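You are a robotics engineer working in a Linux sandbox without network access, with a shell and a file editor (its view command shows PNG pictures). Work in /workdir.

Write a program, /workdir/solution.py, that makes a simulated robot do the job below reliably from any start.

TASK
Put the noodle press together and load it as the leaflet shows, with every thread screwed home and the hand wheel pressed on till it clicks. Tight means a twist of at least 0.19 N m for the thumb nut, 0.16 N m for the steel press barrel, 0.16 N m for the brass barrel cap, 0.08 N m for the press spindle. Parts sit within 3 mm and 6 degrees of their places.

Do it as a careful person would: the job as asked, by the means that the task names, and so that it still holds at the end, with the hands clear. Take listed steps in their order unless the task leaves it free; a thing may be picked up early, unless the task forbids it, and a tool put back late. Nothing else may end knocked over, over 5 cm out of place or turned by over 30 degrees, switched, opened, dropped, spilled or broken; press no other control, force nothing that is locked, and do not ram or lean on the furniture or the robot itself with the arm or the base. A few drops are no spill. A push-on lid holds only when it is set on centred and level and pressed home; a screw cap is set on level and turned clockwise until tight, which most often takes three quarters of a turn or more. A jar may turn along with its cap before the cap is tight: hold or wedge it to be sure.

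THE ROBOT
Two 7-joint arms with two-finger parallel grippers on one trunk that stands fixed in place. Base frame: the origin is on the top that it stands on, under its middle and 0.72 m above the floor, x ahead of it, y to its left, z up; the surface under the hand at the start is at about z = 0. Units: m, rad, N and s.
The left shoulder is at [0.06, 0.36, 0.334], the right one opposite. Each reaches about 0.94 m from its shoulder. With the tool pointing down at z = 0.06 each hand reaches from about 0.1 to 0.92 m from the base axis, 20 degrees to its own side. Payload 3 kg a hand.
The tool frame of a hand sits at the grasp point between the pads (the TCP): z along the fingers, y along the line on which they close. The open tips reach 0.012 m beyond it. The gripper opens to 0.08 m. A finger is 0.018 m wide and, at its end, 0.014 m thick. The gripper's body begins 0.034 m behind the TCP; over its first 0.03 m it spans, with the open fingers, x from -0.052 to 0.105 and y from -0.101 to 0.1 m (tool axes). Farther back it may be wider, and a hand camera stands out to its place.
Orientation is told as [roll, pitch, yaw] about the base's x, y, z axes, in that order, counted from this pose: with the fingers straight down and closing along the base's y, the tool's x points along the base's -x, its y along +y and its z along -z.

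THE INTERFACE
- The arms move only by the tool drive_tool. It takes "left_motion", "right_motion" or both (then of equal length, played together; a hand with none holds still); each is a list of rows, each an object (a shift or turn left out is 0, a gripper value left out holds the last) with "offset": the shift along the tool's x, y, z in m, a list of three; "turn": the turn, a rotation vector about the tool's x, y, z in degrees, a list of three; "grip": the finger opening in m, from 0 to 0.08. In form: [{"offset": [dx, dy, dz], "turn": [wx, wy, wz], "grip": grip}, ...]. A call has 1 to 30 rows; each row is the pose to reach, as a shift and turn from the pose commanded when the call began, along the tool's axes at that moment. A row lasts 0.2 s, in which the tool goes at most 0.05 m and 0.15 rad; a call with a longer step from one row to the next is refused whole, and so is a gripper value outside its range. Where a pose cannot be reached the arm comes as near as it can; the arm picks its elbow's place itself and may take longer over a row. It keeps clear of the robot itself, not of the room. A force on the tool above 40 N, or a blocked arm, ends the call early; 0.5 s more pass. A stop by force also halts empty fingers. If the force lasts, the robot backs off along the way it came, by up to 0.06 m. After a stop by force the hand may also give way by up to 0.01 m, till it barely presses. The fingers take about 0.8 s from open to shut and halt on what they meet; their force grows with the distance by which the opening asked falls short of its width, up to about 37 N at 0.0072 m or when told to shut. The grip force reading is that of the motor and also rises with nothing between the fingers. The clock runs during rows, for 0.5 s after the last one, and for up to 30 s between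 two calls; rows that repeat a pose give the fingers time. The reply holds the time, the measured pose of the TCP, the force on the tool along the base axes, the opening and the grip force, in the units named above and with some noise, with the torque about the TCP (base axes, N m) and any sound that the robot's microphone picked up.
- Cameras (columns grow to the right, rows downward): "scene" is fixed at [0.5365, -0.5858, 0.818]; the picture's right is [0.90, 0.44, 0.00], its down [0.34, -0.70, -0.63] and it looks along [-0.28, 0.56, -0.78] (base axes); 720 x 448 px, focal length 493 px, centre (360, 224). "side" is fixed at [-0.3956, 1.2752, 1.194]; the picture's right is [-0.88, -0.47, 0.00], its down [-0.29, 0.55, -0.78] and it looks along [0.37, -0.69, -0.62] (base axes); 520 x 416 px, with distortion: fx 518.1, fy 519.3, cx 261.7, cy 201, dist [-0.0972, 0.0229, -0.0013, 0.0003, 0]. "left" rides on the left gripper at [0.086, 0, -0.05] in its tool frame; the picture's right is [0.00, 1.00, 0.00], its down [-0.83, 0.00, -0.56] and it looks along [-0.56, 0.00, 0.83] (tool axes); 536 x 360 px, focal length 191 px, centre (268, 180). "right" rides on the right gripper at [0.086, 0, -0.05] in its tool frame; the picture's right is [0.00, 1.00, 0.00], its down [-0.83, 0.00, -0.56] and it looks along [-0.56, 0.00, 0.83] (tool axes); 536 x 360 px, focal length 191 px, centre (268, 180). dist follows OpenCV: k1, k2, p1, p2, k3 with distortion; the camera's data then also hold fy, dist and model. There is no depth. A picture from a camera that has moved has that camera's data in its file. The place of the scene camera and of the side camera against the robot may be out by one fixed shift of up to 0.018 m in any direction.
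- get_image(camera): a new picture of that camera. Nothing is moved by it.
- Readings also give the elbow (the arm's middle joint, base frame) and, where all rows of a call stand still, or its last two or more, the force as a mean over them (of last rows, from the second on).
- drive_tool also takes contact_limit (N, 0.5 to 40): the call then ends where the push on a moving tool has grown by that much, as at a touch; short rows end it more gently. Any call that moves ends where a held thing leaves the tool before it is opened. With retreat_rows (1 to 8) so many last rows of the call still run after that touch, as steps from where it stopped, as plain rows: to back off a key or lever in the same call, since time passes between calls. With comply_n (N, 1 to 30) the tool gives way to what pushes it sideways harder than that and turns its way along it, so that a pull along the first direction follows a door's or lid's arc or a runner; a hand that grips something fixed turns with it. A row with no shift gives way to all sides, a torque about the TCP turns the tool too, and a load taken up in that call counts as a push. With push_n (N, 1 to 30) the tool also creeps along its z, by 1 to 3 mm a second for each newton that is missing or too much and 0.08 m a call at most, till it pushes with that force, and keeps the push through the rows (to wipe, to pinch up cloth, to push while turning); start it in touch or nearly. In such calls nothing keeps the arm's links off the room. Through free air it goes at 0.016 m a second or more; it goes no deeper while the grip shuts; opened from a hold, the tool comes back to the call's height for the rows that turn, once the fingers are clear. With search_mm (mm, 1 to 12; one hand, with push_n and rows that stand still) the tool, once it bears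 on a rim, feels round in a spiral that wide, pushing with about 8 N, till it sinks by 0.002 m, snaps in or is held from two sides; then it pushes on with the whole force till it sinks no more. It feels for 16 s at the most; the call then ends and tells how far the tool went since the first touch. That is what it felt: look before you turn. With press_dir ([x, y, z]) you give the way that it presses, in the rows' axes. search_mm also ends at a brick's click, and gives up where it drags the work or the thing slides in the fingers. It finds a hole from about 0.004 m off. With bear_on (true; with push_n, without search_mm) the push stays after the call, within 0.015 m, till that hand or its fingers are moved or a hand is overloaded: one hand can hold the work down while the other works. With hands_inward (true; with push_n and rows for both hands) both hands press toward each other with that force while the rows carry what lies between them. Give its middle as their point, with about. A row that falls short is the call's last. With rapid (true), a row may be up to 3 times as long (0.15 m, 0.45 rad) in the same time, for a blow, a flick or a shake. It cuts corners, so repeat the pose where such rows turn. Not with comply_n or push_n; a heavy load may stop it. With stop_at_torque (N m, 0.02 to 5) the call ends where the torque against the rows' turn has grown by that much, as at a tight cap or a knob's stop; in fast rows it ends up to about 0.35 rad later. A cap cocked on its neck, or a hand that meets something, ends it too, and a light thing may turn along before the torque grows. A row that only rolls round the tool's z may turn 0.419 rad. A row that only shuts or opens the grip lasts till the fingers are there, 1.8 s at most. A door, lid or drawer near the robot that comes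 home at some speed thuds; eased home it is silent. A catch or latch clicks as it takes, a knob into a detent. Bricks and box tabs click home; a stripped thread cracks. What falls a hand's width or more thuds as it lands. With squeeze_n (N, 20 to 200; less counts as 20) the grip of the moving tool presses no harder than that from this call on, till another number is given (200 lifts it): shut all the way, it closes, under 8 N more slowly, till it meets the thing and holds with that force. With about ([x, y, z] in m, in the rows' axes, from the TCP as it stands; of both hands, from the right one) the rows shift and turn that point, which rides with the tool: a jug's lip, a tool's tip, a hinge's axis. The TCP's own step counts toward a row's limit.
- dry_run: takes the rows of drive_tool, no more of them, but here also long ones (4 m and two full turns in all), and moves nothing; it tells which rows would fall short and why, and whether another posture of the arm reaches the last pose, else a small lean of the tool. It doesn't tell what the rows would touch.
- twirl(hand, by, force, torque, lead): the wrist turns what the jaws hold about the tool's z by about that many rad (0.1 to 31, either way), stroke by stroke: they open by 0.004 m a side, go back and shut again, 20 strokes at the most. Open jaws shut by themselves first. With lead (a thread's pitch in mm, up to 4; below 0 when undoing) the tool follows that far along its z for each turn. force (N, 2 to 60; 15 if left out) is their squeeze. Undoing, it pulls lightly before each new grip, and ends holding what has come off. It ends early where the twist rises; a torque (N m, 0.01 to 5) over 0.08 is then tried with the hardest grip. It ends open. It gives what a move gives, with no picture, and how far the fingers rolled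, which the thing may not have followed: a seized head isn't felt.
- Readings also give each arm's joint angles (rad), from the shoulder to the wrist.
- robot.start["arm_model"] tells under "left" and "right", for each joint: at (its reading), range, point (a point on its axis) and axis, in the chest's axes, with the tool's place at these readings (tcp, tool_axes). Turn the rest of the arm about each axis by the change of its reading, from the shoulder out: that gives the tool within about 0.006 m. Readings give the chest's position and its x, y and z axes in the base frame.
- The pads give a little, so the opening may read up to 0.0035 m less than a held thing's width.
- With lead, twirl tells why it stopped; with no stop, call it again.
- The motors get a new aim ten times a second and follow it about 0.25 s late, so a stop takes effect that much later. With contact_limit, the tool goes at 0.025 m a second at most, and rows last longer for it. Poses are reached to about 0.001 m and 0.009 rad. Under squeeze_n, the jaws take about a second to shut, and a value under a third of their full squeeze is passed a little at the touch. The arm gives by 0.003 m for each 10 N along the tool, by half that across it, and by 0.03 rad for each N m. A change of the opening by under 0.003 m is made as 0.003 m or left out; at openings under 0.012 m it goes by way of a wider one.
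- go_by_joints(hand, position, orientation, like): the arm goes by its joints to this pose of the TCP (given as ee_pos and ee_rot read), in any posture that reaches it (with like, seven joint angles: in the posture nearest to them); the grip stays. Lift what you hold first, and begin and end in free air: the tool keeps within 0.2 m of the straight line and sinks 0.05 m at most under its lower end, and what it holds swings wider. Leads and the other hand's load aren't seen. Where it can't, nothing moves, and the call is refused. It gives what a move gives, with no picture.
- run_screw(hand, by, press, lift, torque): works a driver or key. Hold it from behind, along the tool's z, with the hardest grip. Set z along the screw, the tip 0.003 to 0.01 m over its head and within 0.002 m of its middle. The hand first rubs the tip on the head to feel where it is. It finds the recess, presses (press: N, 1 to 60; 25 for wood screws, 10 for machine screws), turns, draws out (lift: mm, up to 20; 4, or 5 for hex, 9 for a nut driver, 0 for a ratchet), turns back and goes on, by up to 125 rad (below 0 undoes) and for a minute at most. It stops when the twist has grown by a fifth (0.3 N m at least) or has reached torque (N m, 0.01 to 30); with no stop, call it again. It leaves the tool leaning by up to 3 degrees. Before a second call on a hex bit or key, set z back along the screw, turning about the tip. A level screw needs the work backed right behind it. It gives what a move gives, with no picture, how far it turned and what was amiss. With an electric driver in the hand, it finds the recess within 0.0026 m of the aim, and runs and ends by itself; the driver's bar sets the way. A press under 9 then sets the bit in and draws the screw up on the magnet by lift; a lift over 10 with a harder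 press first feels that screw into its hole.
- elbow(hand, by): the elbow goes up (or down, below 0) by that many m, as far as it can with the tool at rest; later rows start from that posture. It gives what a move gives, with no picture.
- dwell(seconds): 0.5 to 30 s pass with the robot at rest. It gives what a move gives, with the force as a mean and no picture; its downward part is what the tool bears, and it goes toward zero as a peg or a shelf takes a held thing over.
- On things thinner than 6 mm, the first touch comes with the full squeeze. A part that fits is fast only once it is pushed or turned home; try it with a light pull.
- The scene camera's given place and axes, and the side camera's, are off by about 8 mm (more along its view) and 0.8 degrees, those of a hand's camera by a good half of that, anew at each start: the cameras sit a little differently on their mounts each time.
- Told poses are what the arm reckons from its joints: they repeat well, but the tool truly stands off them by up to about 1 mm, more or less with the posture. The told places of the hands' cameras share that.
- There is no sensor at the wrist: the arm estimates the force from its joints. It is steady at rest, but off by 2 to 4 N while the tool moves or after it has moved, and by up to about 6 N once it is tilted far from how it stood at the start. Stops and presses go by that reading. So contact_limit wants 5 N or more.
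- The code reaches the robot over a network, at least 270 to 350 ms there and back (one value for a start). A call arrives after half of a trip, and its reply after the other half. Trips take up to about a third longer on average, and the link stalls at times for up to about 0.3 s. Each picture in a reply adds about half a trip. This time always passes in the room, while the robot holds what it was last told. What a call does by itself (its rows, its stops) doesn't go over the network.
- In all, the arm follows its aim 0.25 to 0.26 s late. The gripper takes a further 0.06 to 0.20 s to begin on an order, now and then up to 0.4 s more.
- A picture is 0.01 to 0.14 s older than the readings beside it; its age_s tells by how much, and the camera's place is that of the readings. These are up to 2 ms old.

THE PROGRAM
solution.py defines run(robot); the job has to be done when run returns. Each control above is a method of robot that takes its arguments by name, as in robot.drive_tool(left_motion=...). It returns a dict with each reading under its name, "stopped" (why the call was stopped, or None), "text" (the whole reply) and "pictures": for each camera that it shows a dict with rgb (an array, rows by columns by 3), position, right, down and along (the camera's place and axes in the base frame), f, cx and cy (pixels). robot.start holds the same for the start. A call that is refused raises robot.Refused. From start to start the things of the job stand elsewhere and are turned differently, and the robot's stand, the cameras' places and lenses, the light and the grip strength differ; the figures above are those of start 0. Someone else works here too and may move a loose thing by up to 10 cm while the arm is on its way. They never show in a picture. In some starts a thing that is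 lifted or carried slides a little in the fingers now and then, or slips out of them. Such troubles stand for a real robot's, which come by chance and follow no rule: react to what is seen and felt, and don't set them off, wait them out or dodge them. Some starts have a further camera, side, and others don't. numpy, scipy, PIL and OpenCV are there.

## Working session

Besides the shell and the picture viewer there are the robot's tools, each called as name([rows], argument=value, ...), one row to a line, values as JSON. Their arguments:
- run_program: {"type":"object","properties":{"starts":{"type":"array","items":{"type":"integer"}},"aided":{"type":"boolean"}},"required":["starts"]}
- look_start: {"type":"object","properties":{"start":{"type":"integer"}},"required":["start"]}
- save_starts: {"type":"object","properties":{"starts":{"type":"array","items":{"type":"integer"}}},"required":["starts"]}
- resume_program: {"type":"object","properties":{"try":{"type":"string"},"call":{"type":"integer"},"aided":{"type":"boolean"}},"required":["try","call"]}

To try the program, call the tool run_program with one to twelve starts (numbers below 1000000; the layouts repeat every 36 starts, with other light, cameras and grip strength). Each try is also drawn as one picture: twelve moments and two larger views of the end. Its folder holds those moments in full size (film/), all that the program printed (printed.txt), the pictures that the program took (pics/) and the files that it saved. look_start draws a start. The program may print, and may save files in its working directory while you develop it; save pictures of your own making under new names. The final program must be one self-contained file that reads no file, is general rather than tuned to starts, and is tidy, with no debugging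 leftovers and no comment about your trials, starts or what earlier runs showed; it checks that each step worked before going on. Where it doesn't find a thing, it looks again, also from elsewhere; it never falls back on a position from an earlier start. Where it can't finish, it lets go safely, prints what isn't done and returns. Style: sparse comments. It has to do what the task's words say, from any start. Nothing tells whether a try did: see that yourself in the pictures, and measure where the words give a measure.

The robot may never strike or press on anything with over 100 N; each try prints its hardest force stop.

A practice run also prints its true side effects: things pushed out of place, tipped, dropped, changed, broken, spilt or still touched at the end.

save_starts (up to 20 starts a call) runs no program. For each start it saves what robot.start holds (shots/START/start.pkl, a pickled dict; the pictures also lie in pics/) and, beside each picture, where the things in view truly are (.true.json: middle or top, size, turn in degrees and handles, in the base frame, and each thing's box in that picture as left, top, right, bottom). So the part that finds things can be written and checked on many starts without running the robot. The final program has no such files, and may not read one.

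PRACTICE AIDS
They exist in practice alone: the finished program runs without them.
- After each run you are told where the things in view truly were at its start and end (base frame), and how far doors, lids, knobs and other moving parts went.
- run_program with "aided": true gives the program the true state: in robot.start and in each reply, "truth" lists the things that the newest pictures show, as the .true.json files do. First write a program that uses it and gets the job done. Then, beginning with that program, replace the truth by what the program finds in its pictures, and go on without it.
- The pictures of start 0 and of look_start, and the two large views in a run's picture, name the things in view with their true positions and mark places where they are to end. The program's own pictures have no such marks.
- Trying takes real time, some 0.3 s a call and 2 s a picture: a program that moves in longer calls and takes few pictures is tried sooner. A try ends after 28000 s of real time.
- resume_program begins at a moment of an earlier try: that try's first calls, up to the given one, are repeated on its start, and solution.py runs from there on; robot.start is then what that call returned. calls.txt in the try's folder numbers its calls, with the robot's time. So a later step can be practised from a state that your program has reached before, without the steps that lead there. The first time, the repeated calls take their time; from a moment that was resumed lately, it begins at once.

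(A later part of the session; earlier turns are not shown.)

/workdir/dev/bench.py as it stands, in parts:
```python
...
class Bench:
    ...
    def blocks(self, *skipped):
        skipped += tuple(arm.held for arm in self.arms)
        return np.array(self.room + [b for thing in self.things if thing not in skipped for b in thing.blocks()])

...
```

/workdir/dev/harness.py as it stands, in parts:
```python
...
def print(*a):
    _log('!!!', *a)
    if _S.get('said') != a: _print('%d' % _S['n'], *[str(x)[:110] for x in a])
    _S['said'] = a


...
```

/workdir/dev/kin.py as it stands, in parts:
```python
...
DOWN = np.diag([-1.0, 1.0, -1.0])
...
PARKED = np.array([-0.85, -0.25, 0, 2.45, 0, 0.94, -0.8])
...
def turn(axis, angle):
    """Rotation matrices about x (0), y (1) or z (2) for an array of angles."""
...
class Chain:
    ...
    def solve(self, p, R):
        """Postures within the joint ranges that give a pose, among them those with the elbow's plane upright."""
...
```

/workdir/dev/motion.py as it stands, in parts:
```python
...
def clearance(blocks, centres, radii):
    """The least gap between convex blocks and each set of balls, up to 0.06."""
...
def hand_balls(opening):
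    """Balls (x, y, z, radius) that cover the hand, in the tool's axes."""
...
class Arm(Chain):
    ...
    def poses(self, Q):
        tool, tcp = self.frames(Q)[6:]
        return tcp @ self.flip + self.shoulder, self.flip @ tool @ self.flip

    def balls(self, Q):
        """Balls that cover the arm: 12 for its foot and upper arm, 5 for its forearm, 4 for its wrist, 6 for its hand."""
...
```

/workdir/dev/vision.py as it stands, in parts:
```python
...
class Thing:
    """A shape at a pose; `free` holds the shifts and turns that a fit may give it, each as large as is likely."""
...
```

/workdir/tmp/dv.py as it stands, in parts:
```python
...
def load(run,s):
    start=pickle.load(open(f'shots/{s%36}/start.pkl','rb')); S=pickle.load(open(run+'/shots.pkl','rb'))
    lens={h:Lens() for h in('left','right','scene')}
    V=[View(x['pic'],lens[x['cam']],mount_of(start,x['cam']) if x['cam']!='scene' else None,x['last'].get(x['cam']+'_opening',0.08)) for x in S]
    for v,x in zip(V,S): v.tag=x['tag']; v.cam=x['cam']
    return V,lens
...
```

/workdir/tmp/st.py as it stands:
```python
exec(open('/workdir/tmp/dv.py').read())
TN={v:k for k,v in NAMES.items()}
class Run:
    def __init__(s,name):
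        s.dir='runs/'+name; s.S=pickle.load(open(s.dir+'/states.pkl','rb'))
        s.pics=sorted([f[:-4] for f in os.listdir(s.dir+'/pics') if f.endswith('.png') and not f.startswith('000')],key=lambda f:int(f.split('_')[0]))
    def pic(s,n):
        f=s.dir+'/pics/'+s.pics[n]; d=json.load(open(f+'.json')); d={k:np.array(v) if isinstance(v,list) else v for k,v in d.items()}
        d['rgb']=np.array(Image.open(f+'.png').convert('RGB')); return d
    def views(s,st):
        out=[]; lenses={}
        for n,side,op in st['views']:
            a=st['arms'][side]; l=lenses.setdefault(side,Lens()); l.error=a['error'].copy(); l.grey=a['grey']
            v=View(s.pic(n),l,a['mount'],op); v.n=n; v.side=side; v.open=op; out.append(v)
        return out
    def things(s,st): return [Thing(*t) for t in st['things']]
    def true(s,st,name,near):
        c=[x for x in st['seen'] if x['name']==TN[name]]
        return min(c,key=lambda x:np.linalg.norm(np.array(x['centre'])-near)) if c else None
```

View /workdir/tmp/a.png

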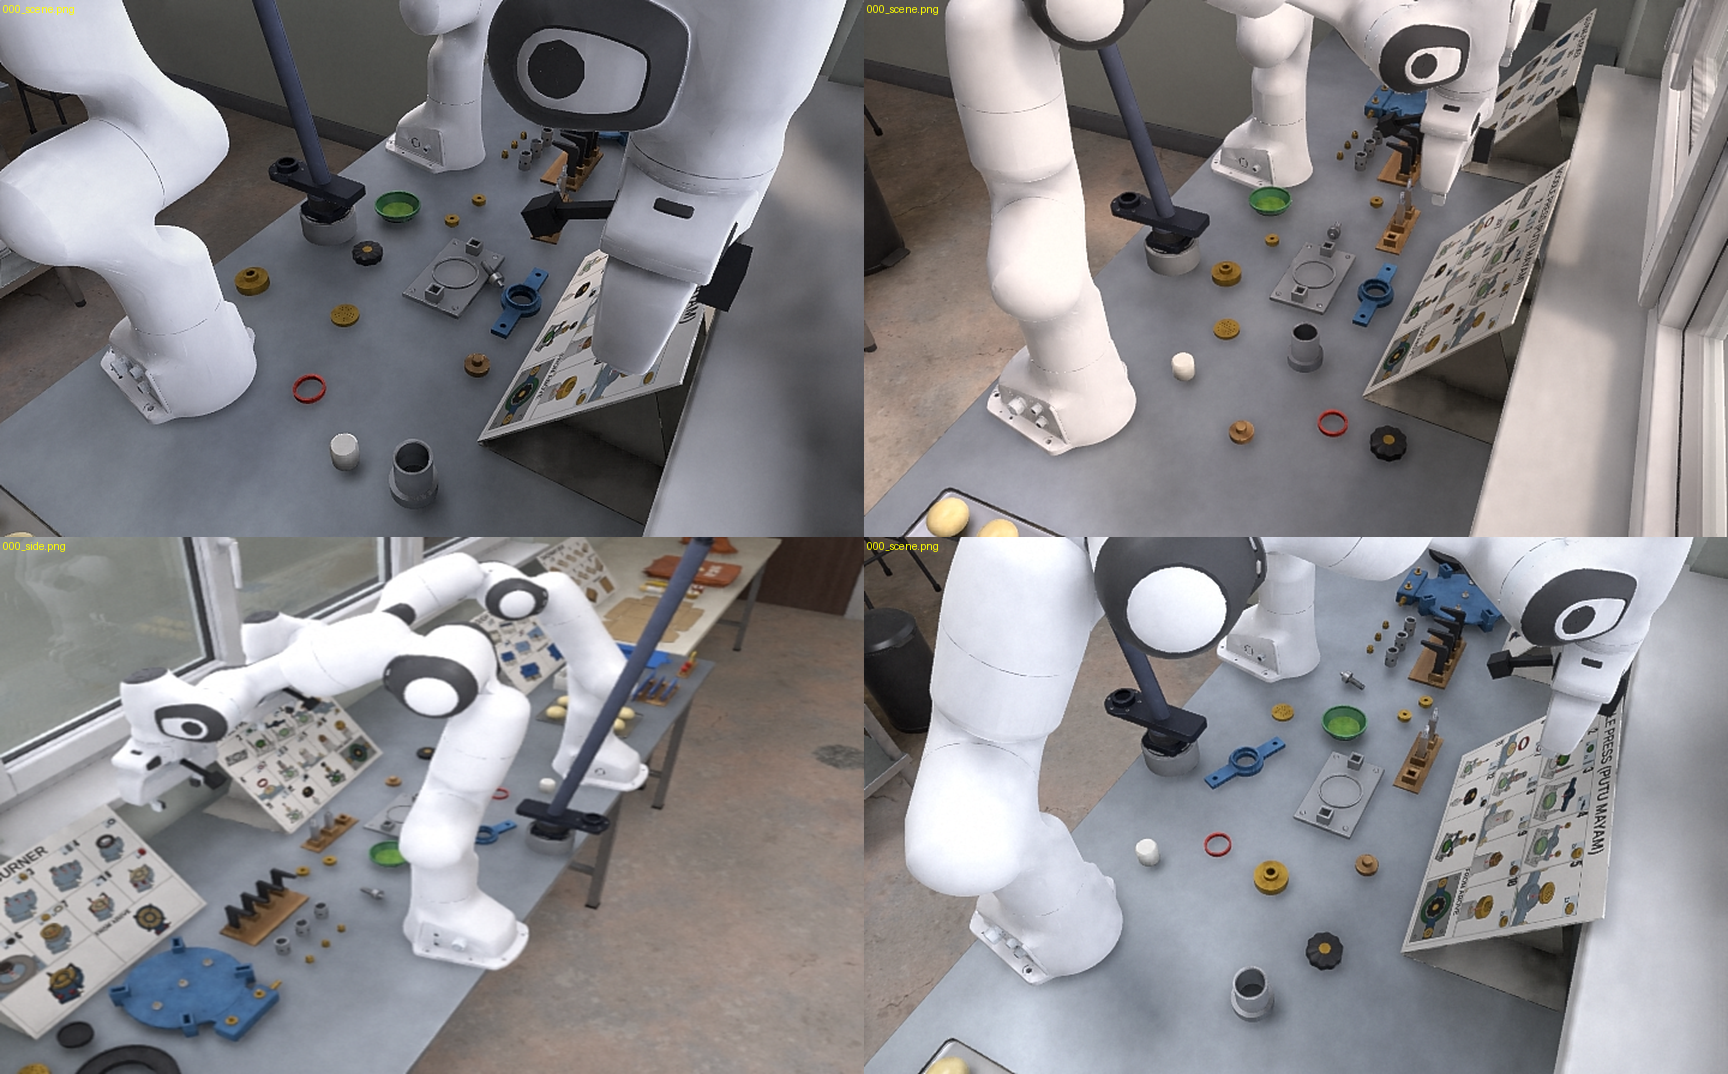

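View /workdir/runs/025_start27/film.png

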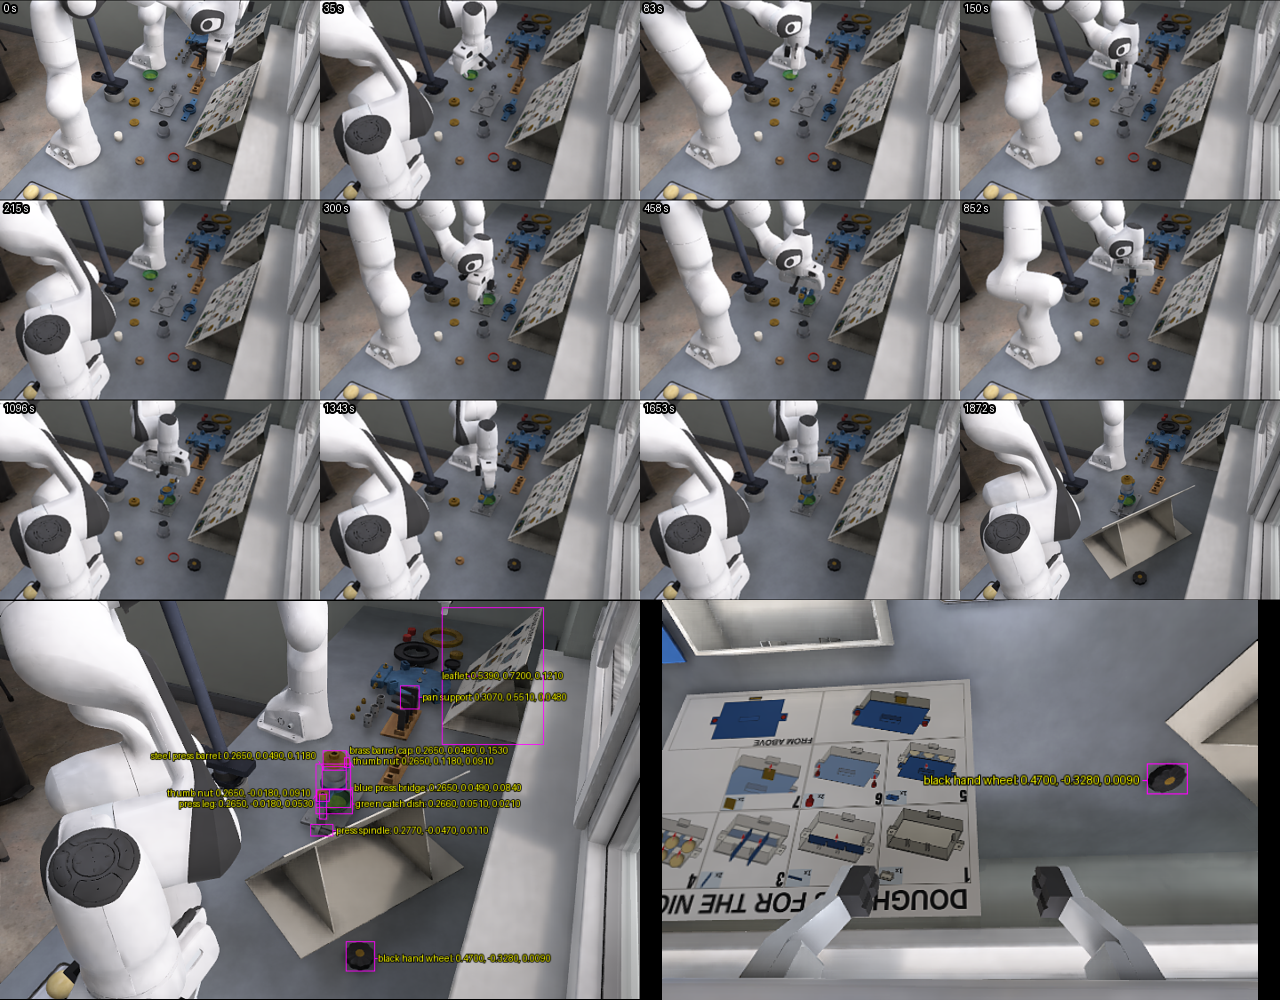

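```bash
cd /workdir; cat tmp/dv.py | head -40; head -c 1500 runs/025_start27/calls.txt; echo; sed -n '820,826p' runs/025_start27/calls.txt | cut -c1-400; python3 - <<'EOF'
import json,glob
for s in (0,2,3,6,8,13,18,27,34):
    for c in ('scene','side'):
        try: t=json.load(open(f'/workdir/shots/{s}/pics/000_{c}.true.json'))
        except Exception: continue
        t=t['things'] if isinstance(t,dict) else t
        for x in t:
            if x['name']=='leaflet' and c=='scene': print(s,c,{k:v for k,v in x.items() if k not in('box','name')})
EOF
```

```text
import sys,pickle,os,glob,json
os.chdir('/workdir')
for f in ('kin','motion','vision','shapes','find'):
    if os.path.exists(f'dev/{f}.py'): exec(open(f'dev/{f}.py').read())
from PIL import Image
np.set_printoptions(precision=2,suppress=True,linewidth=170)
def mount_of(start,h):
    pic=start['pictures'][h]; R=Rotation.from_euler('xyz',start[h+'_ee_rot']).as_matrix()@DOWN
    return R.T@(pic['position']-start[h+'_ee_pos']), R.T@Rotation.from_matrix(np.stack([pic[k] for k in('right','down','along')],1)).as_matrix()
def load(run,s):
    start=pickle.load(open(f'shots/{s%36}/start.pkl','rb')); S=pickle.load(open(run+'/shots.pkl','rb'))
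    lens={h:Lens() for h in('left','right','scene')}
    V=[View(x['pic'],lens[x['cam']],mount_of(start,x['cam']) if x['cam']!='scene' else None,x['last'].get(x['cam']+'_opening',0.08)) for x in S]
    for v,x in zip(V,S): v.tag=x['tag']; v.cam=x['cam']
    return V,lens
def draw(v,things,zoom=3,size=(160,140),centre=None,others=(),label=''):
    c=v.project(things[0].p+[0,0,0.01]) if centre is None else np.array(centre,float)
    o=np.round(c-np.array(size)/2)
    M=np.array([[zoom,0,(0.5-o[0])*zoom-0.5],[0,zoom,(0.5-o[1])*zoom-0.5]],float)
    im=cv2.warpAffine(v.rgb.astype(np.uint8),M,(int(size[0]*zoom),int(size[1]*zoom)),flags=cv2.INTER_CUBIC)
    for t in things:
        P,n=t.outline(v,[x for x in others if x is not t])
        for u in v.project(P): cv2.circle(im,tuple(np.round((M@np.r_[u,1])*16).astype(int)),14,(255,0,255),-1,cv2.LINE_AA,4)
    cv2.putText(im,label,(3,15),0,0.5,(255,255,0))
    return im
def sheet(ims,cols=3,out='tmp/a.png'):
    ims=list(ims)
    while len(ims)%cols: ims.append(ims[0]*0)
    Image.fromarray(np.vstack([np.hstack(ims[i:i+cols]) for i in range(0,len(ims),cols)])).save(out)
def measure(items,views,lenses=(),reaches=(3,2,2,1.5,1.5,1.2),sig=1.5):
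    """items: (thing, builder, dims dict name->value (free ones in list), views)"""
    for reach in reaches:
        sizes=[len(t.free)+len(fr) for t,b,d,fr,vs in items]+[7]*len(lenses)+[3]*len(views)
        sl=[slice(e-s,e) for s,e in zip(sizes,np.cumsum(sizes))]; N=sum(sizes)
        A=[];B=[];W=[]
        for (t,b,d,fr,vs),s in zip(items,sl):
            t.shape=b(**d)
            for v in vs:
                f=pulls(t,v,getattr(t,'occ',()),reach)
                if f is None: continue
1 0.9 s drive_tool
2 2.2 s drive_tool
3 2.6 s dry_run
4 5.2 s drive_tool
5 5.6 s dry_run
6 10.5 s drive_tool
7 11.5 s drive_tool
8 11.9 s dry_run
9 14.5 s drive_tool
10 15.8 s drive_tool
11 16.1 s get_image
12 16.7 s dry_run
13 19.1 s drive_tool
14 20.4 s drive_tool
15 20.7 s get_image
16 21.3 s dry_run
17 23.9 s drive_tool
18 25.1 s drive_tool
19 25.5 s get_image
20 26.0 s dry_run
21 28.1 s drive_tool
22 29.3 s drive_tool
23 29.6 s get_image
24 30.2 s dry_run
25 35.1 s drive_tool
26 37.2 s drive_tool
27 38.5 s drive_tool
28 38.8 s get_image
29 39.3 s dry_run
30 41.4 s drive_tool
31 42.6 s drive_tool
32 43.0 s get_image
33 43.5 s dry_run
34 46.2 s drive_tool
35 47.4 s drive_tool
36 47.8 s get_image
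37 48.3 s dry_run
38 53.2 s drive_tool
39 54.2 s drive_tool
40 55.5 s drive_tool
41 55.8 s get_image
42 56.6 s dry_run
43 58.8 s drive_tool
44 59.2 s dry_run
45 61.9 s drive_tool
46 63.1 s drive_tool
47 63.5 s get_image
48 64.0 s dry_run
49 66.6 s drive_tool
50 67.9 s drive_tool
51 68.2 s get_image
52 68.8 s dry_run
53 71.3 s drive_tool
54 72.6 s drive_tool
55 73.0 s get_image
56 73.5 s dry_run
57 75.7 s drive_tool
58 77.0 s drive_tool
59 77.3 s get_image
60 77.8 s dry_run
61 82.7 s drive_tool
62 84.7 s drive_tool
63 86.0 s drive_tool
64 86.3 s get_image
65 86.8 s dry_run
66 89.0 s drive_tool
67 90.2 s drive_tool
68 90.6 s get_image
69 91.1 s dry_run
70 93.8 s drive_tool
71 95.0 s drive_tool
72 95.4 s get_image
73 95.9 s dry_run
74 100.8 s drive_tool
75 101.8 s drive_tool
76 103.0 
820 1834.0 s dry_run
821 1835.3 s drive_tool
822 1840.1 s drive_tool
823 1842.3 s drive_tool
824 1843.5 s dry_run
825 1844.8 s drive_tool
826 1846.0 s dry_run
0 scene {'centre': [0.61, 0.027, 0.121], 'size': [0.42, 0.227, 0.242], 'yaw': -87.0, 'tilt': 0, 'foot_top_z': [0.0, 0.242]}
2 scene {'centre': [0.622, -0.177, 0.121], 'size': [0.42, 0.227, 0.242], 'yaw': -89.0, 'tilt': 0, 'foot_top_z': [0.0, 0.242]}
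6 scene {'centre': [0.552, -0.051, 0.121], 'size': [0.42, 0.227, 0.242], 'yaw': -89.0, 'tilt': 0, 'foot_top_z': [0.0, 0.242]}
8 scene {'centre': [0.622, -0.04, 0.121], 'size': [0.42, 0.227, 0.242], 'yaw': -89.0, 'tilt': 0, 'foot_top_z': [0.0, 0.242]}
13 scene {'centre': [0.599, -0.053, 0.121], 'size': [0.42, 0.227, 0.242], 'yaw': -89.0, 'tilt': 0, 'foot_top_z': [0.0, 0.242]}
18 scene {'centre': [0.624, -0.007, 0.121], 'size': [0.42, 0.227, 0.242], 'yaw': -89.0, 'tilt': 0, 'foot_top_z': [0.0, 0.242]}
27 scene {'centre': [0.56, 0.024, 0.121], 'size': [0.42, 0.227, 0.242], 'yaw': -92.0, 'tilt': 0, 'foot_top_z': [0.0, 0.242]}
34 scene {'centre': [0.614, -0.1, 0.121], 'size': [0.42, 0.227, 0.242], 'yaw': -90.0, 'tilt': 0, 'foot_top_z': [0.0, 0.242]}
```

```bash
cd /workdir && cat tmp/mock.py; cat tmp/q5.py; cat > tmp/w1.py <<'EOF'
exec(open('/workdir/tmp/st.py').read())
class B: pass
b=B(); b.robot=B(); b.robot.start=pickle.load(open('shots/27/start.pkl','rb')); b.last=b.robot.start
b.arms=[Arm(b,'left'),Arm(b,'right')]; L=b.arms[0]
def pose(p,e): return np.array(p)/1000, Rotation.from_euler('xyz',e,degrees=True).as_matrix()@DOWN
leaf=Thing('leaflet',[.4473,.0362,0],turn(2,np.radians(-2.1)))
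p0=pose([359.7,697.2,343.9],[0,0,2]); p1=pose([537.2,11.3,228.9],[1,20,-97]); p2=pose([406.1,-163.,214.5],[6,21,-118])
def near(P,q):
    Q=L.solve(*P); return Q[np.argmin(np.linalg.norm(Q-q,axis=1)+2*abs(Q[:,2]))]
q0=near(p0,PARKED); q1=near(p1,q0); q2=near(p2,q1); print(q0,q1,q2)
for q in np.r_[np.linspace(q0,q1,21),np.linspace(q1,q2,8)]:
    p,R=L.poses(q); c,r=L.balls(q); hb=hand_balls(.08)
    C=p[0]+hb[:,:3]@R[0].T
    g=[clearance(leaf.blocks(),C[i][None],hb[i,3]) for i in range(len(C))]
    ga=[clearance(leaf.blocks(),c[0,i][None],r[i]) for i in range(13,21)]
    print(p[0]*1000,'hand gap %.0f'%(1000*min(g)),hb[np.argmin(g)]*1000,'links %.0f'%(1000*min(ga)),'max x %.0f'%(1000*(c[0,:,0]+r).max()))
EOF
OMP_NUM_THREADS=1 python3 tmp/w1.py
```

```text
# kinematic stand-in robot for offline smoke tests
import copy
class Mock:
    class Refused(Exception): pass
    def __init__(s,start):
        s.start=start; s.r={k:v for k,v in start.items() if k!='pictures'}; s.ch={h:Chain(h,start) for h in('left','right')}; s.r['text']=''; s.r['stopped']=None; s.rows=0
    def pose(s,h): return np.array(s.r[h+'_ee_pos']),Rotation.from_euler('xyz',s.r[h+'_ee_rot']).as_matrix()@DOWN
    def follow(s,h,rows,check):
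        p0,R0=s.pose(h); q=np.array(s.r[h+'_joint angles']); pp,RR=p0,R0; out=None
        for row in rows:
            p=p0+R0@np.array(row.get('offset',[0,0,0.])); R=R0@Rotation.from_rotvec(row.get('turn',[0,0,0]),degrees=True).as_matrix()
            if check: assert np.linalg.norm(p-pp)<=0.05 and angle_between(R,RR)<=(0.419 if np.linalg.norm(p-pp)<1e-9 and R[:,2]@RR[:,2]>0.99999 else 0.15),(np.linalg.norm(p-pp),angle_between(R,RR))
            if np.linalg.norm(p-pp)>1e-6 or angle_between(R,RR)>1e-5:
                Q=s.ch[h].solve(p,R)
                if not len(Q): return out,False
                c=np.linalg.norm((Q-q)*[.3,1,.3,1,1,1,1],axis=1)+0.6*(abs(Q[:,2])+0.5*abs(Q[:,4])); 
                if abs(Q[c.argmin()]-q)[3:].max()>1.0: return out,False
                q=Q[c.argmin()]
            pp,RR=p,R; out=p,R,q
        return out,True
    def dry_run(s,left_motion=None,right_motion=None):
        h='left' if left_motion else 'right'
        return dict(text='every row is in reach' if s.follow(h,left_motion or right_motion,False)[1] else 'short')
    def drive_tool(s,left_motion=None,right_motion=None,**k):
        h='left' if left_motion else 'right'; rows=left_motion or right_motion; assert len(rows)<=30
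        out,ok=s.follow(h,rows,True); s.r=dict(s.r); s.r['t']+=0.2*len(rows)+0.85
        if out: s.r[h+'_ee_pos']=out[0]; s.r[h+'_ee_rot']=Rotation.from_matrix(out[1]@DOWN).as_euler('xyz'); s.r[h+'_joint angles']=out[2]
        if 'grip' in rows[-1]: s.r[h+'_opening']=max(rows[-1]['grip'],0.024)
        s.r['text']='' if ok else 'mock fell short'
        return s.r
    def twirl(s,**k): return dict(s.r,stopped='torque')
    def get_image(s,camera):
        pic=dict(s.start['pictures'][camera]); p,R=s.pose(camera); R0=Rotation.from_euler('xyz',s.start[camera+'_ee_rot']).as_matrix()@DOWN
        pic['position']=p+R@R0.T@(np.array(pic['position'])-s.start[camera+'_ee_pos'])
        for k in('right','down','along'): pic[k]=R@R0.T@np.array(pic[k])
        pic['rgb']=pic['rgb']*0+100
        return dict(pictures={camera:pic})
# planner feasibility on known worlds, no vision
import os,sys,time,pickle; os.chdir('/workdir')
for f in ('kin','motion','vision','shapes','find','bench','job'): exec(open(f'dev/{f}.py').read())
exec(open('tmp/mock.py').read())
class M(Mock):
    width=0; calls=0
    def drive_tool(s,left_motion=None,right_motion=None,**k):
        r=super().drive_tool(left_motion,right_motion,**k); h='left' if left_motion else 'right'; rows=left_motion or right_motion
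        s.calls+=1
        if 'grip' in rows[-1]: r[h+'_opening']=max(rows[-1]['grip'],s.width-0.001)
        if 'push_n' in k: r['text']='heard: snap'
        return r
    def twirl(s,**k):
        s.r['t']+=40; return dict(s.r,stopped='torque asked for')
adjust=lambda *a,**k: None
class J(Job):
    def look(s,arm): s.pics+=1; return None
    def refit(s,*a,**k): return 1.0
    def feel(s,arm,view): return 1.0
    def inspect(s,arm,part):
        spec,seated=PARTS[part.name],raised(part)
        arm.line(arm.p-0.03*arm.R[:,2],speed=0.08); arm.line(arm.p+0.025*UP,grip=0.08 if part.name!='dish' else 0.03); s.sight(arm)
        if seated: part.p=s.seat(part,spec.home).p; part.R=turn(2,part.yaw)
        else: s.notes.append('relay %s %.0f'%(part.name,np.degrees(part.tilt)))
    def approach(s,arm,part,ranked):
        p,R,m=super().approach(arm,part,ranked); s.robot.width=pinch(part,p,R)[2]; return p,R,m
    def take(s,part,**k):
        super().take(part,**k); s.notes.append(s.active.side[0]); 
    def takings(s,*a):
        r=super().takings(*a); s.lastcost=r[0]; return r
np.set_printoptions(precision=3,suppress=True,linewidth=200)
if len(sys.argv)>2:
    _tr=Arm.travel
    def tr(a,goal,blocks,then=(),grip=None):
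        r=_tr(a,goal,blocks,then,grip)
        if not r:
            hs=(0,0.025,0.05,0.08,0.11,0.15,0.2,0.25)
            builtins.print('NOWAY',a.side,'from',a.p,a.R[:,2],a.q,'to',a.poses(goal)[0][0],a.poses(goal)[1][0][:,2],goal,'routes',len(list(a.routes(goal,blocks))),'lifts',[[round(a.sweep_gap(q,q,blocks)*1000) for _,q in a.lifted(x,*(y[0] for y in a.poses(x)))] for x in (a.q,goal)])
        return r
    Arm.travel=tr
    _mv=Arm.move
    def mv(a,*p,**k):
        p0=a.p
        try: _mv(a,*p,**k)
        except Setback:
            import traceback; builtins.print('SHORT',a.side,p0,'->',p[0],a.R[:,2],a.q,traceback.extract_stack()[-2].name); raise
    Arm.move=mv
import builtins; PATIENCE=1
for s in eval(sys.argv[1]):
    r=M(pickle.load(open(f'shots/{s%36}/start.pkl','rb'))); job=J(r); job.notes=[]; job.pics=0
    print=lambda *a,**k: job.notes.append('['+' '.join(map(str,a))+']')
    t0=time.process_time()
    for arm in job.arms: arm.line(np.r_[min(arm.p[0],0.58) if arm.p[2]>0.29 else arm.p[0],arm.p[1],max(arm.p[2],0.37)])
    for arm in sorted(job.arms,key=lambda arm:-arm.outward*arm.p[1]): job.park(arm)
    W,job.room=pickle.load(open(f'tmp/world{s}.pkl','rb')); job.things=[Thing(*x) for x in W]; job.active=job.arms[1]
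    ok=True; job.prepare(); job.notes+=['untuned '+a.side for a in job.arms if not a.lens.tuned]
    for step in STEPS:
        if not job.build(*step): ok=False; job.notes.append('FAILED '+step[0]); break
    job.finish()
    builtins.print(s,s%36,'OK' if ok else 'BAD','cpu %.0f sim %.0f calls %d pics %d'%(time.process_time()-t0,r.r['t'],r.calls,job.pics),' '.join(job.notes),flush=True)
[-0.84 -0.3  -0.    2.36 -0.    1.08 -0.81] [ 0.71  0.34 -0.    1.87 -0.33  1.14 -0.81] [ 1.08  0.43 -0.    1.79 -0.41  1.08 -0.78]
[359.7 697.2 343.9] hand gap 60 [ -8. -88. -48.  14.] links 60 max x 410
[388.81 679.7  340.62] hand gap 60 [ -8. -88. -48.  14.] links 60 max x 443
[416.97 659.69 337.07] hand gap 60 [ -8. -88. -48.  14.] links 60 max x 475
[443.97 637.19 333.26] hand gap 60 [ -8. -88. -48.  14.] links 60 max x 506
[469.57 612.28 329.17] hand gap 60 [ -8. -88. -48.  14.] links 60 max x 535
[493.55 585.03 324.82] hand gap 60 [ -8. -88. -48.  14.] links 60 max x 562
[515.7  555.54 320.2 ] hand gap 60 [ -8. -88. -48.  14.] links 60 max x 590
[535.79 523.94 315.31] hand gap 60 [ -8. -88. -48.  14.] links 60 max x 616
[553.63 490.37 310.17] hand gap 60 [ -8. -88. -48.  14.] links 60 max x 639
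[569.02 454.99 304.76] hand gap 60 [ -8. -88. -48.  14.] links 60 max x 660
[581.78 418.   299.09] hand gap 60 [ -8. -88. -48.  14.] links 60 max x 677
[591.74 379.59 293.16] hand gap 60 [ -8. -88. -48.  14.] links 60 max x 690
[598.75 339.98 286.99] hand gap 60 [ -8. -88. -48.  14.] links 60 max x 701
[602.67 299.43 280.56] hand gap 60 [ -8. -88. -48.  14.] links 60 max x 707
[603.39 258.16 273.88] hand gap 31 [-4. 47.  5.  7.] links 60 max x 709
[600.83 216.46 266.97] hand gap 26 [-4. 47.  5.  7.] links 60 max x 708
[594.91 174.6  259.81] hand gap 23 [-4. 47.  5.  7.] links 60 max x 702
[585.59 132.86 252.42] hand gap 24 [-4. 47.  5.  7.] links 60 max x 692
[572.85  91.54 244.81] hand gap 27 [-4. 47.  5.  7.] links 60 max x 679
[556.71  50.92 236.96] hand gap 29 [ -8.  88. -48.  14.] links 60 max x 661
[537.2  11.3 228.9] hand gap 38 [ -8.  88. -48.  14.] links 60 max x 638
[537.2  11.3 228.9] hand gap 38 [ -8.  88. -48.  14.] links 60 max x 638
[523.08 -15.64 226.92] hand gap 49 [ -8.  88. -48.  14.] links 60 max x 622
[507.39 -42.06 224.91] hand gap 60 [-4. 47.  5.  7.] links 60 max x 603
[490.14 -67.86 222.88] hand gap 60 [ -8. -88. -48.  14.] links 60 max x 583
[471.36 -92.95 220.83] hand gap 60 [ -8. -88. -48.  14.] links 60 max x 560
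[ 451.07 -117.23  218.74] hand gap 60 [ -8. -88. -48.  14.] links 60 max x 537
[ 429.3  -140.61  216.64] hand gap 60 [ -8. -88. -48.  14.] links 60 max x 511
[ 406.1 -163.   214.5] hand gap 60 [ -8. -88. -48.  14.] links 60 max x 484
```

```bash
cd /workdir && cat > tmp/w2.py <<'EOF'
exec(open('/workdir/tmp/st.py').read())
r=Run('025_start27'); last=None
for st in r.S:
    L=[(x['centre'],x['yaw']) for x in (st['seen'] or []) if x['name']=='leaflet' and abs(x['centre'][1])<0.4]
    if L and L!=last: print(st['n'],st['tag'],L); last=L
print(r.S[-1]['n'],r.S[-1]['tag'],[(x['name'],x['centre'],x['yaw']) for x in r.S[-1]['seen'] if x['name']=='leaflet'])
print(r.pics[-4:])
EOF
python3 tmp/w2.py; grep -n "side effects" -o runs/025_start27/* 2>/dev/null | head; ls runs/025_start27; cat runs/025_start27/printed.txt | tail -5; grep -n "^ 82[0-3] " -A1 runs/025_start27/log.txt | cut -c1-250
```

```text
150 feel [([0.554, 0.07, 0.121], -91.0)]
815 refit spindle [('leaflet', [0.539, 0.72, 0.121], -90.0)]
['856_right', '862_right', '869_right', '871_right']
calls.txt
film
film.png
log.txt
pics
printed.txt
solution.py
states.pkl
617 dough: the fingers did not close on it
672 dough: it is not in the fingers
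823 spindle: the left arm was held up on its way
843 not done: spindle, hand wheel
t 1872 cpu 113 rss 266
1028: 821 1833.3    _newdrive l [359.7 697.2 343.9] [0. 0. 2.] F [-0.7  1.6 -2.3] open 79.8 0N q   
1029: 822 1835.3    _newdrive l [537.2  11.3 228.9] [  1.  20. -97.] F [ 1.1  1.9 -2.4] open 79.8 0N q   
1030: 823 1840.1    _newdrive l [ 406.1 -163.   214.5] [   6.   21. -118.] F [-3.7  1.1 -0.9] open 79.8 0N q   stopped in row 7 (left hand): the force on the tool passed its limit at 52 N (the readings are from after the stop); the commanded pose is 
1031: 823 1842.3 !!! spindle: the left arm was held up on its way
1032: 823 1842.3 TAKE spindle p[ 384.5 -151.5    5.6] yaw -125.9 tilt 79.9 TRUE c[277. -47.  11.] foot -10 yaw 91.0 tilt 80 {}
1033- 825 1842.3    _newdrive l [ 408.1 -169.2  212.3] [   6.   21. -118.] F [1.  3.5 3.1] open 79.8 0N q   stopped in row 2 (left hand): the force on the tool passed its limit at 49 N (the readings are from after the stop); the commanded pose is now
```

```bash
cd /workdir && cat > tmp/w2.py <<'EOF'
exec(open('/workdir/tmp/st.py').read())
for d in sorted(glob.glob('runs/02[3-6]_start*')):
    if not os.path.exists(d+'/states.pkl'): continue
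    r=Run(d[5:]); last=None; s=int(d.split('start')[1])%36; out=[]
    for c in('scene','side','left','right'):
        try: t=json.load(open(f'shots/{s}/pics/000_{c}.true.json'))
        except Exception: continue
        t=t['things'] if isinstance(t,dict) else t
        for x in t:
            if x['name']=='leaflet' and abs(x['centre'][1])<0.4 and not out: out.append(('start',x['centre'][:2],x['yaw'])); last=[(x['centre'][:2],x['yaw'])]
    for st in r.S:
        L=[(x['centre'][:2],x['yaw']) for x in (st['seen'] or []) if x['name']=='leaflet' and abs(x['centre'][1])<0.4]
        if L and L!=last: out.append((st['n'],L)); last=L
    print(d,out)
EOF
python3 tmp/w2.py; awk '$1+0<=150' runs/025_start27/log.txt | grep -v "^ *miss\|  roll\|found" | cut -c1-130 | awk 'NR>38' | head -70
```

```text
runs/023_start0 [('start', [0.61, 0.027], -87.0)]
runs/023_start1 [('start', [0.611, 0.03], -86.0)]
runs/024_start0 [('start', [0.61, 0.027], -87.0)]
runs/024_start1 [('start', [0.611, 0.03], -86.0), (669, [([0.613, 0.033], -86.0)]), (678, [([0.615, 0.035], -87.0)])]
runs/024_start21 [('start', [0.627, 0.023], -90.0)]
runs/024_start26 [('start', [0.626, -0.142], -91.0), (749, [([0.63, -0.141], -91.0)])]
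runs/024_start30 [('start', [0.608, -0.021], -89.0)]
runs/024_start4 [('start', [0.616, -0.041], -89.0)]
runs/025_start13 [('start', [0.599, -0.053], -89.0)]
runs/025_start18 [('start', [0.624, -0.007], -89.0)]
runs/025_start2 [('start', [0.622, -0.177], -89.0)]
runs/025_start27 [('start', [0.56, 0.024], -92.0), (150, [([0.554, 0.07], -91.0)])]
runs/025_start3 [(186, [([0.614, 0.006], -88.0)])]
runs/025_start34 [('start', [0.614, -0.1], -90.0)]
runs/025_start6 [('start', [0.552, -0.051], -89.0)]
runs/025_start8 [('start', [0.622, -0.04], -89.0), (598, [([0.568, -0.15], -99.0)]), (679, [([0.569, -0.151], -99.0)]), (685, [([0.574, -0.153], -100.0)])]
runs/026_start13 [('start', [0.599, -0.053], -89.0)]
runs/026_start2 [('start', [0.622, -0.177], -89.0)]
runs/026_start26 [('start', [0.626, -0.142], -91.0)]
  71   93.8    _newdrive r [ 471.7 -443.8  259.2] [  0.  -0. 160.] F [-1.   1.6  0.1] open 80.2 0N q   
  74   95.0    _newdrive r [ 330.9 -680.1  241. ] [ 1. 11. 40.] F [-1.2  0.9 -0.5] open 80.2 0N q   
  75  100.8    _newdrive r [ 320.9 -688.8  240. ] [-0. 12. 34.] F [-1.6 -0.3 -0.4] open 80.2 0N q   
  76  101.8    _newdrive r [ 320.8 -689.   240. ] [-0. 12. 34.] F [-1.6 -0.4 -0.5] open 80.2 0N q   
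  77  103.0 lens [array([-0.7,  2.4, -2.4,  4.3, -2.7,  7.1]), array([ 2.8, -1.4, -6.6, -7.3, -4.4, -3.3])]
  79  103.0    _newdrive r [355.9 -17.1 163.8] [-1.  1. 96.] F [-1.2 -0.3 -1. ] open 80.2 0N q   
  80  138.9    _newdrive r [265.9  50.  150.5] [  0.  -0. 105.] F [-1.2  1.4 -0.7] open 80.2 0N q   
  81  140.3    _newdrive r [265.6  48.1 150.4] [  1.   0. 105.] F [-1.2  1.6 -0.7] open 80.2 0N q   
  82  141.4    _newdrive r [265.7  48.1 150.4] [  1.   0. 105.] F [-1.2  1.6 -0.7] open 80.2 0N q   
  90  152.6    _newdrive r [266.5  47.5 150.8] [  1.   0. 105.] F [-1.4  0.4  0.1] open 80.2 0N q   
  91  153.6    _newdrive r [264.5  49.   75.4] [  0.   0. 105.] F [-1.2 -0.1 -0.2] open 80.2 0N q   
  92  154.8    _newdrive r [264.5  49.   75. ] [  0.   0. 105.] F [-1.2  0.  -0.2] open 80.2 0N q   
 100  165.8    _newdrive r [264.5  49.1  75. ] [  0.   0. 105.] F [-1.9  0.3 -0.6] open 80.2 0N q   
 100  166.9 tuned right [ 2.  -1.9 -7.3 -8.4 -0.9 -6.9] base p[265.8  50.5   0. ] yaw 90.3 tilt 0.0
 102  166.9    _newdrive r [ 464.1 -590.3  280.6] [-0.  1. 15.] F [-1.1  1.8  0.1] open 80.2 0N q   
 102  173.9 drive fell short: nearest row 19 of 24 [5.  1.9 1.8] 11 mrad t: 173.9 left_ee_pos: [0.3569, 0.6979, 0.2948] left_ee_ro
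 102  173.9 !!! the right arm was held up on its way
 102  173.9 tuned right [ 2.  -1.9 -7.3 -8.4 -0.9 -6.9] base p[265.8  50.5   0. ] yaw 90.3 tilt 0.0
 104  173.9    _newdrive r [ 355.4 -698.1  294.7] [ 0.  0. -3.] F [-0.6  0.4 -0.6] open 80.2 0N q   
 106  176.2    _newdrive l [268.4  51.1 150.9] [   0.    0. -105.] F [ 0.4  0.5 -0.8] open 80.2 0N q   
 107  181.6    _newdrive l [267.3  50.4 150. ] [   0.   -0. -105.] F [ 1.7  0.3 -0.2] open 80.2 0N q   
 108  182.6    _newdrive l [267.4  50.4 150.1] [   0.   -0. -105.] F [ 1.7  0.3 -0.2] open 80.2 0N q   
 116  193.7    _newdrive l [267.3  50.5 149.9] [   0.    0. -105.] F [ 0.2  0.  -1.8] open 80.2 0N q   
 117  194.7    _newdrive l [266.3  50.5  75. ] [   0.    0. -105.] F [0.6 1.2 0.3] open 80.2 0N q   
 118  196.0    _newdrive l [266.6  50.6  75.1] [   0.    0. -105.] F [0.6 1.2 0.4] open 80.2 0N q   
 126  207.0    _newdrive l [266.5  50.8  75. ] [   0.   -0. -105.] F [ 0.5  1.2 -0.1] open 80.2 0N q   
 126  208.0 tuned left [-1.6  2.9 -2.2  6.1  2.5 -0.4] base p[264.7  49.3   0. ] yaw 90.6 tilt 0.0
 126  208.0 === BUILD ('dish', 0) cpu 42
 126  208.0 TAKE dish p[ 96.8 221.5   0. ] yaw 0.0 tilt 0.0 TRUE c[ 98. 224.  11.] foot 0 yaw -65.0 tilt 0 {}
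 128  208.0    _newdrive l [382.3 674.1 286.6] [ 0. -0. -2.] F [ 1.1 -0.4 -0.1] open 80.2 0N q   
 129  214.8    _newdrive l [357.2 697.2 295.1] [-0. -0.  3.] F [ 1.6 -1.1 -1.7] open 80.2 0N q   
 131  215.8    _newdrive r [ 355.  -697.9  319.3] [ 0.  0. -3.] F [-0.1  0.2  0.2] open 80.2 0N q   
 132  218.1    _newdrive r [ 574.  -362.3  245.2] [  1.  16. 122.] F [-1.3  0.1 -0.4] open 80.2 0N q   
 133  222.9    _newdrive r [390.6  76.8 160.6] [  19.   11. -110.] F [-0.1  2.9 -0.5] open 80.2 0N q   
 134  227.8    _newdrive r [ 74.5 183.  100.2] [ 20.   0. -30.] F [-1.6  0.1  0. ] open 80.2 0N q   
 135  231.2    _newdrive r [ 75.2 184.2  73.8] [ 20.  -0. -30.] F [-1.4  0.9 -0.6] open 80.2 0N q   
 136  232.3    _newdrive r [ 75.3 183.8  73.9] [ 20.  -0. -30.] F [-1.4  1.  -0.3] open 80.2 0N q   
 137  233.5 refit 1.04 dish p[ 98.6 224.1  -0. ] yaw 0.0 tilt 0.0 TRUE c[ 98. 224.  11.] foot 0 yaw -65.0 tilt 0 views [28]
 138  233.5    grip r [ 75.3 183.8  73.9] [ 20.  -0. -30.] F [-1.4  1.  -0.3] open 17.5 0N q   
 139  235.7    _newdrive r [ 76.7 186.6  48.9] [ 20.   0. -30.] F [-1.5 -0.3  0.5] open 17.5 0N q   
 140  236.8    _newdrive r [ 76.8 186.8  24.3] [ 20.  -0. -30.] F [ 0.1  0.4 -0.2] open 17.5 0N q  {'contact_limit': 9} 
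 141  239.2    grip r [ 77.  186.7  25.2] [ 20.   0. -30.] F [0.8 0.4 1.4] open 5.3 34N q   
 142  240.6    _newdrive r [ 77.5 186.5  69.2] [ 20.  -0. -30.] F [-1.3 -1.9 -1.8] open 4.9 33N q   
 143  242.3 feel 0.30 moved [0. 0. 0.] [-0.  0. -0.] dish p[ 99.2 222.3  38.3] yaw -0.1 tilt 7.1 TRUE c[ 98. 221.  46.] foot 20 ya
 143  242.3 took with right goal dish p[264.7  49.3  10. ] yaw 90.6 tilt 0.0 TRUE c[ 98. 221.  46.] foo hold [ 0.3 28.4 41.9]
 143  242.3 DELIVER right
 145  242.3    _newdrive r [ 77.  186.1 149.5] [ 20.   0. -30.] F [-1.5  1.  -2.1] open 4.9 34N q   
 146  244.6    _newdrive r [257.8 125.1 115.1] [  13.   -3. -152.] F [-0.6  1.2 -0.8] open 4.9 34N q   
 147  249.4    _newdrive r [295.   80.6 117.4] [ 27.  -0. 135.] F [-0.3  0.7 -0.7] open 4.9 34N q   
 148  252.7    _newdrive r [294.6  80.   68.1] [ 27.  -0. 135.] F [ 0.3 -0.9  0.1] open 4.9 34N q   
 149  254.0    _newdrive r [294.6  79.8  68.4] [ 27.  -0. 135.] F [ 0.4 -0.9 -0.1] open 4.9 34N q   
 150  255.2 feel 0.36 moved [0. 0. 0.] [-0. -0. -0.] dish p[262.6  49.1  42.1] yaw 165.4 tilt 0.1 TRUE c[263.  50.  51.] foot 33 y
 150  255.2 refit 0.63 base p[266.7  50.6  -0. ] yaw 91.3 tilt 0.0 views [30]
```

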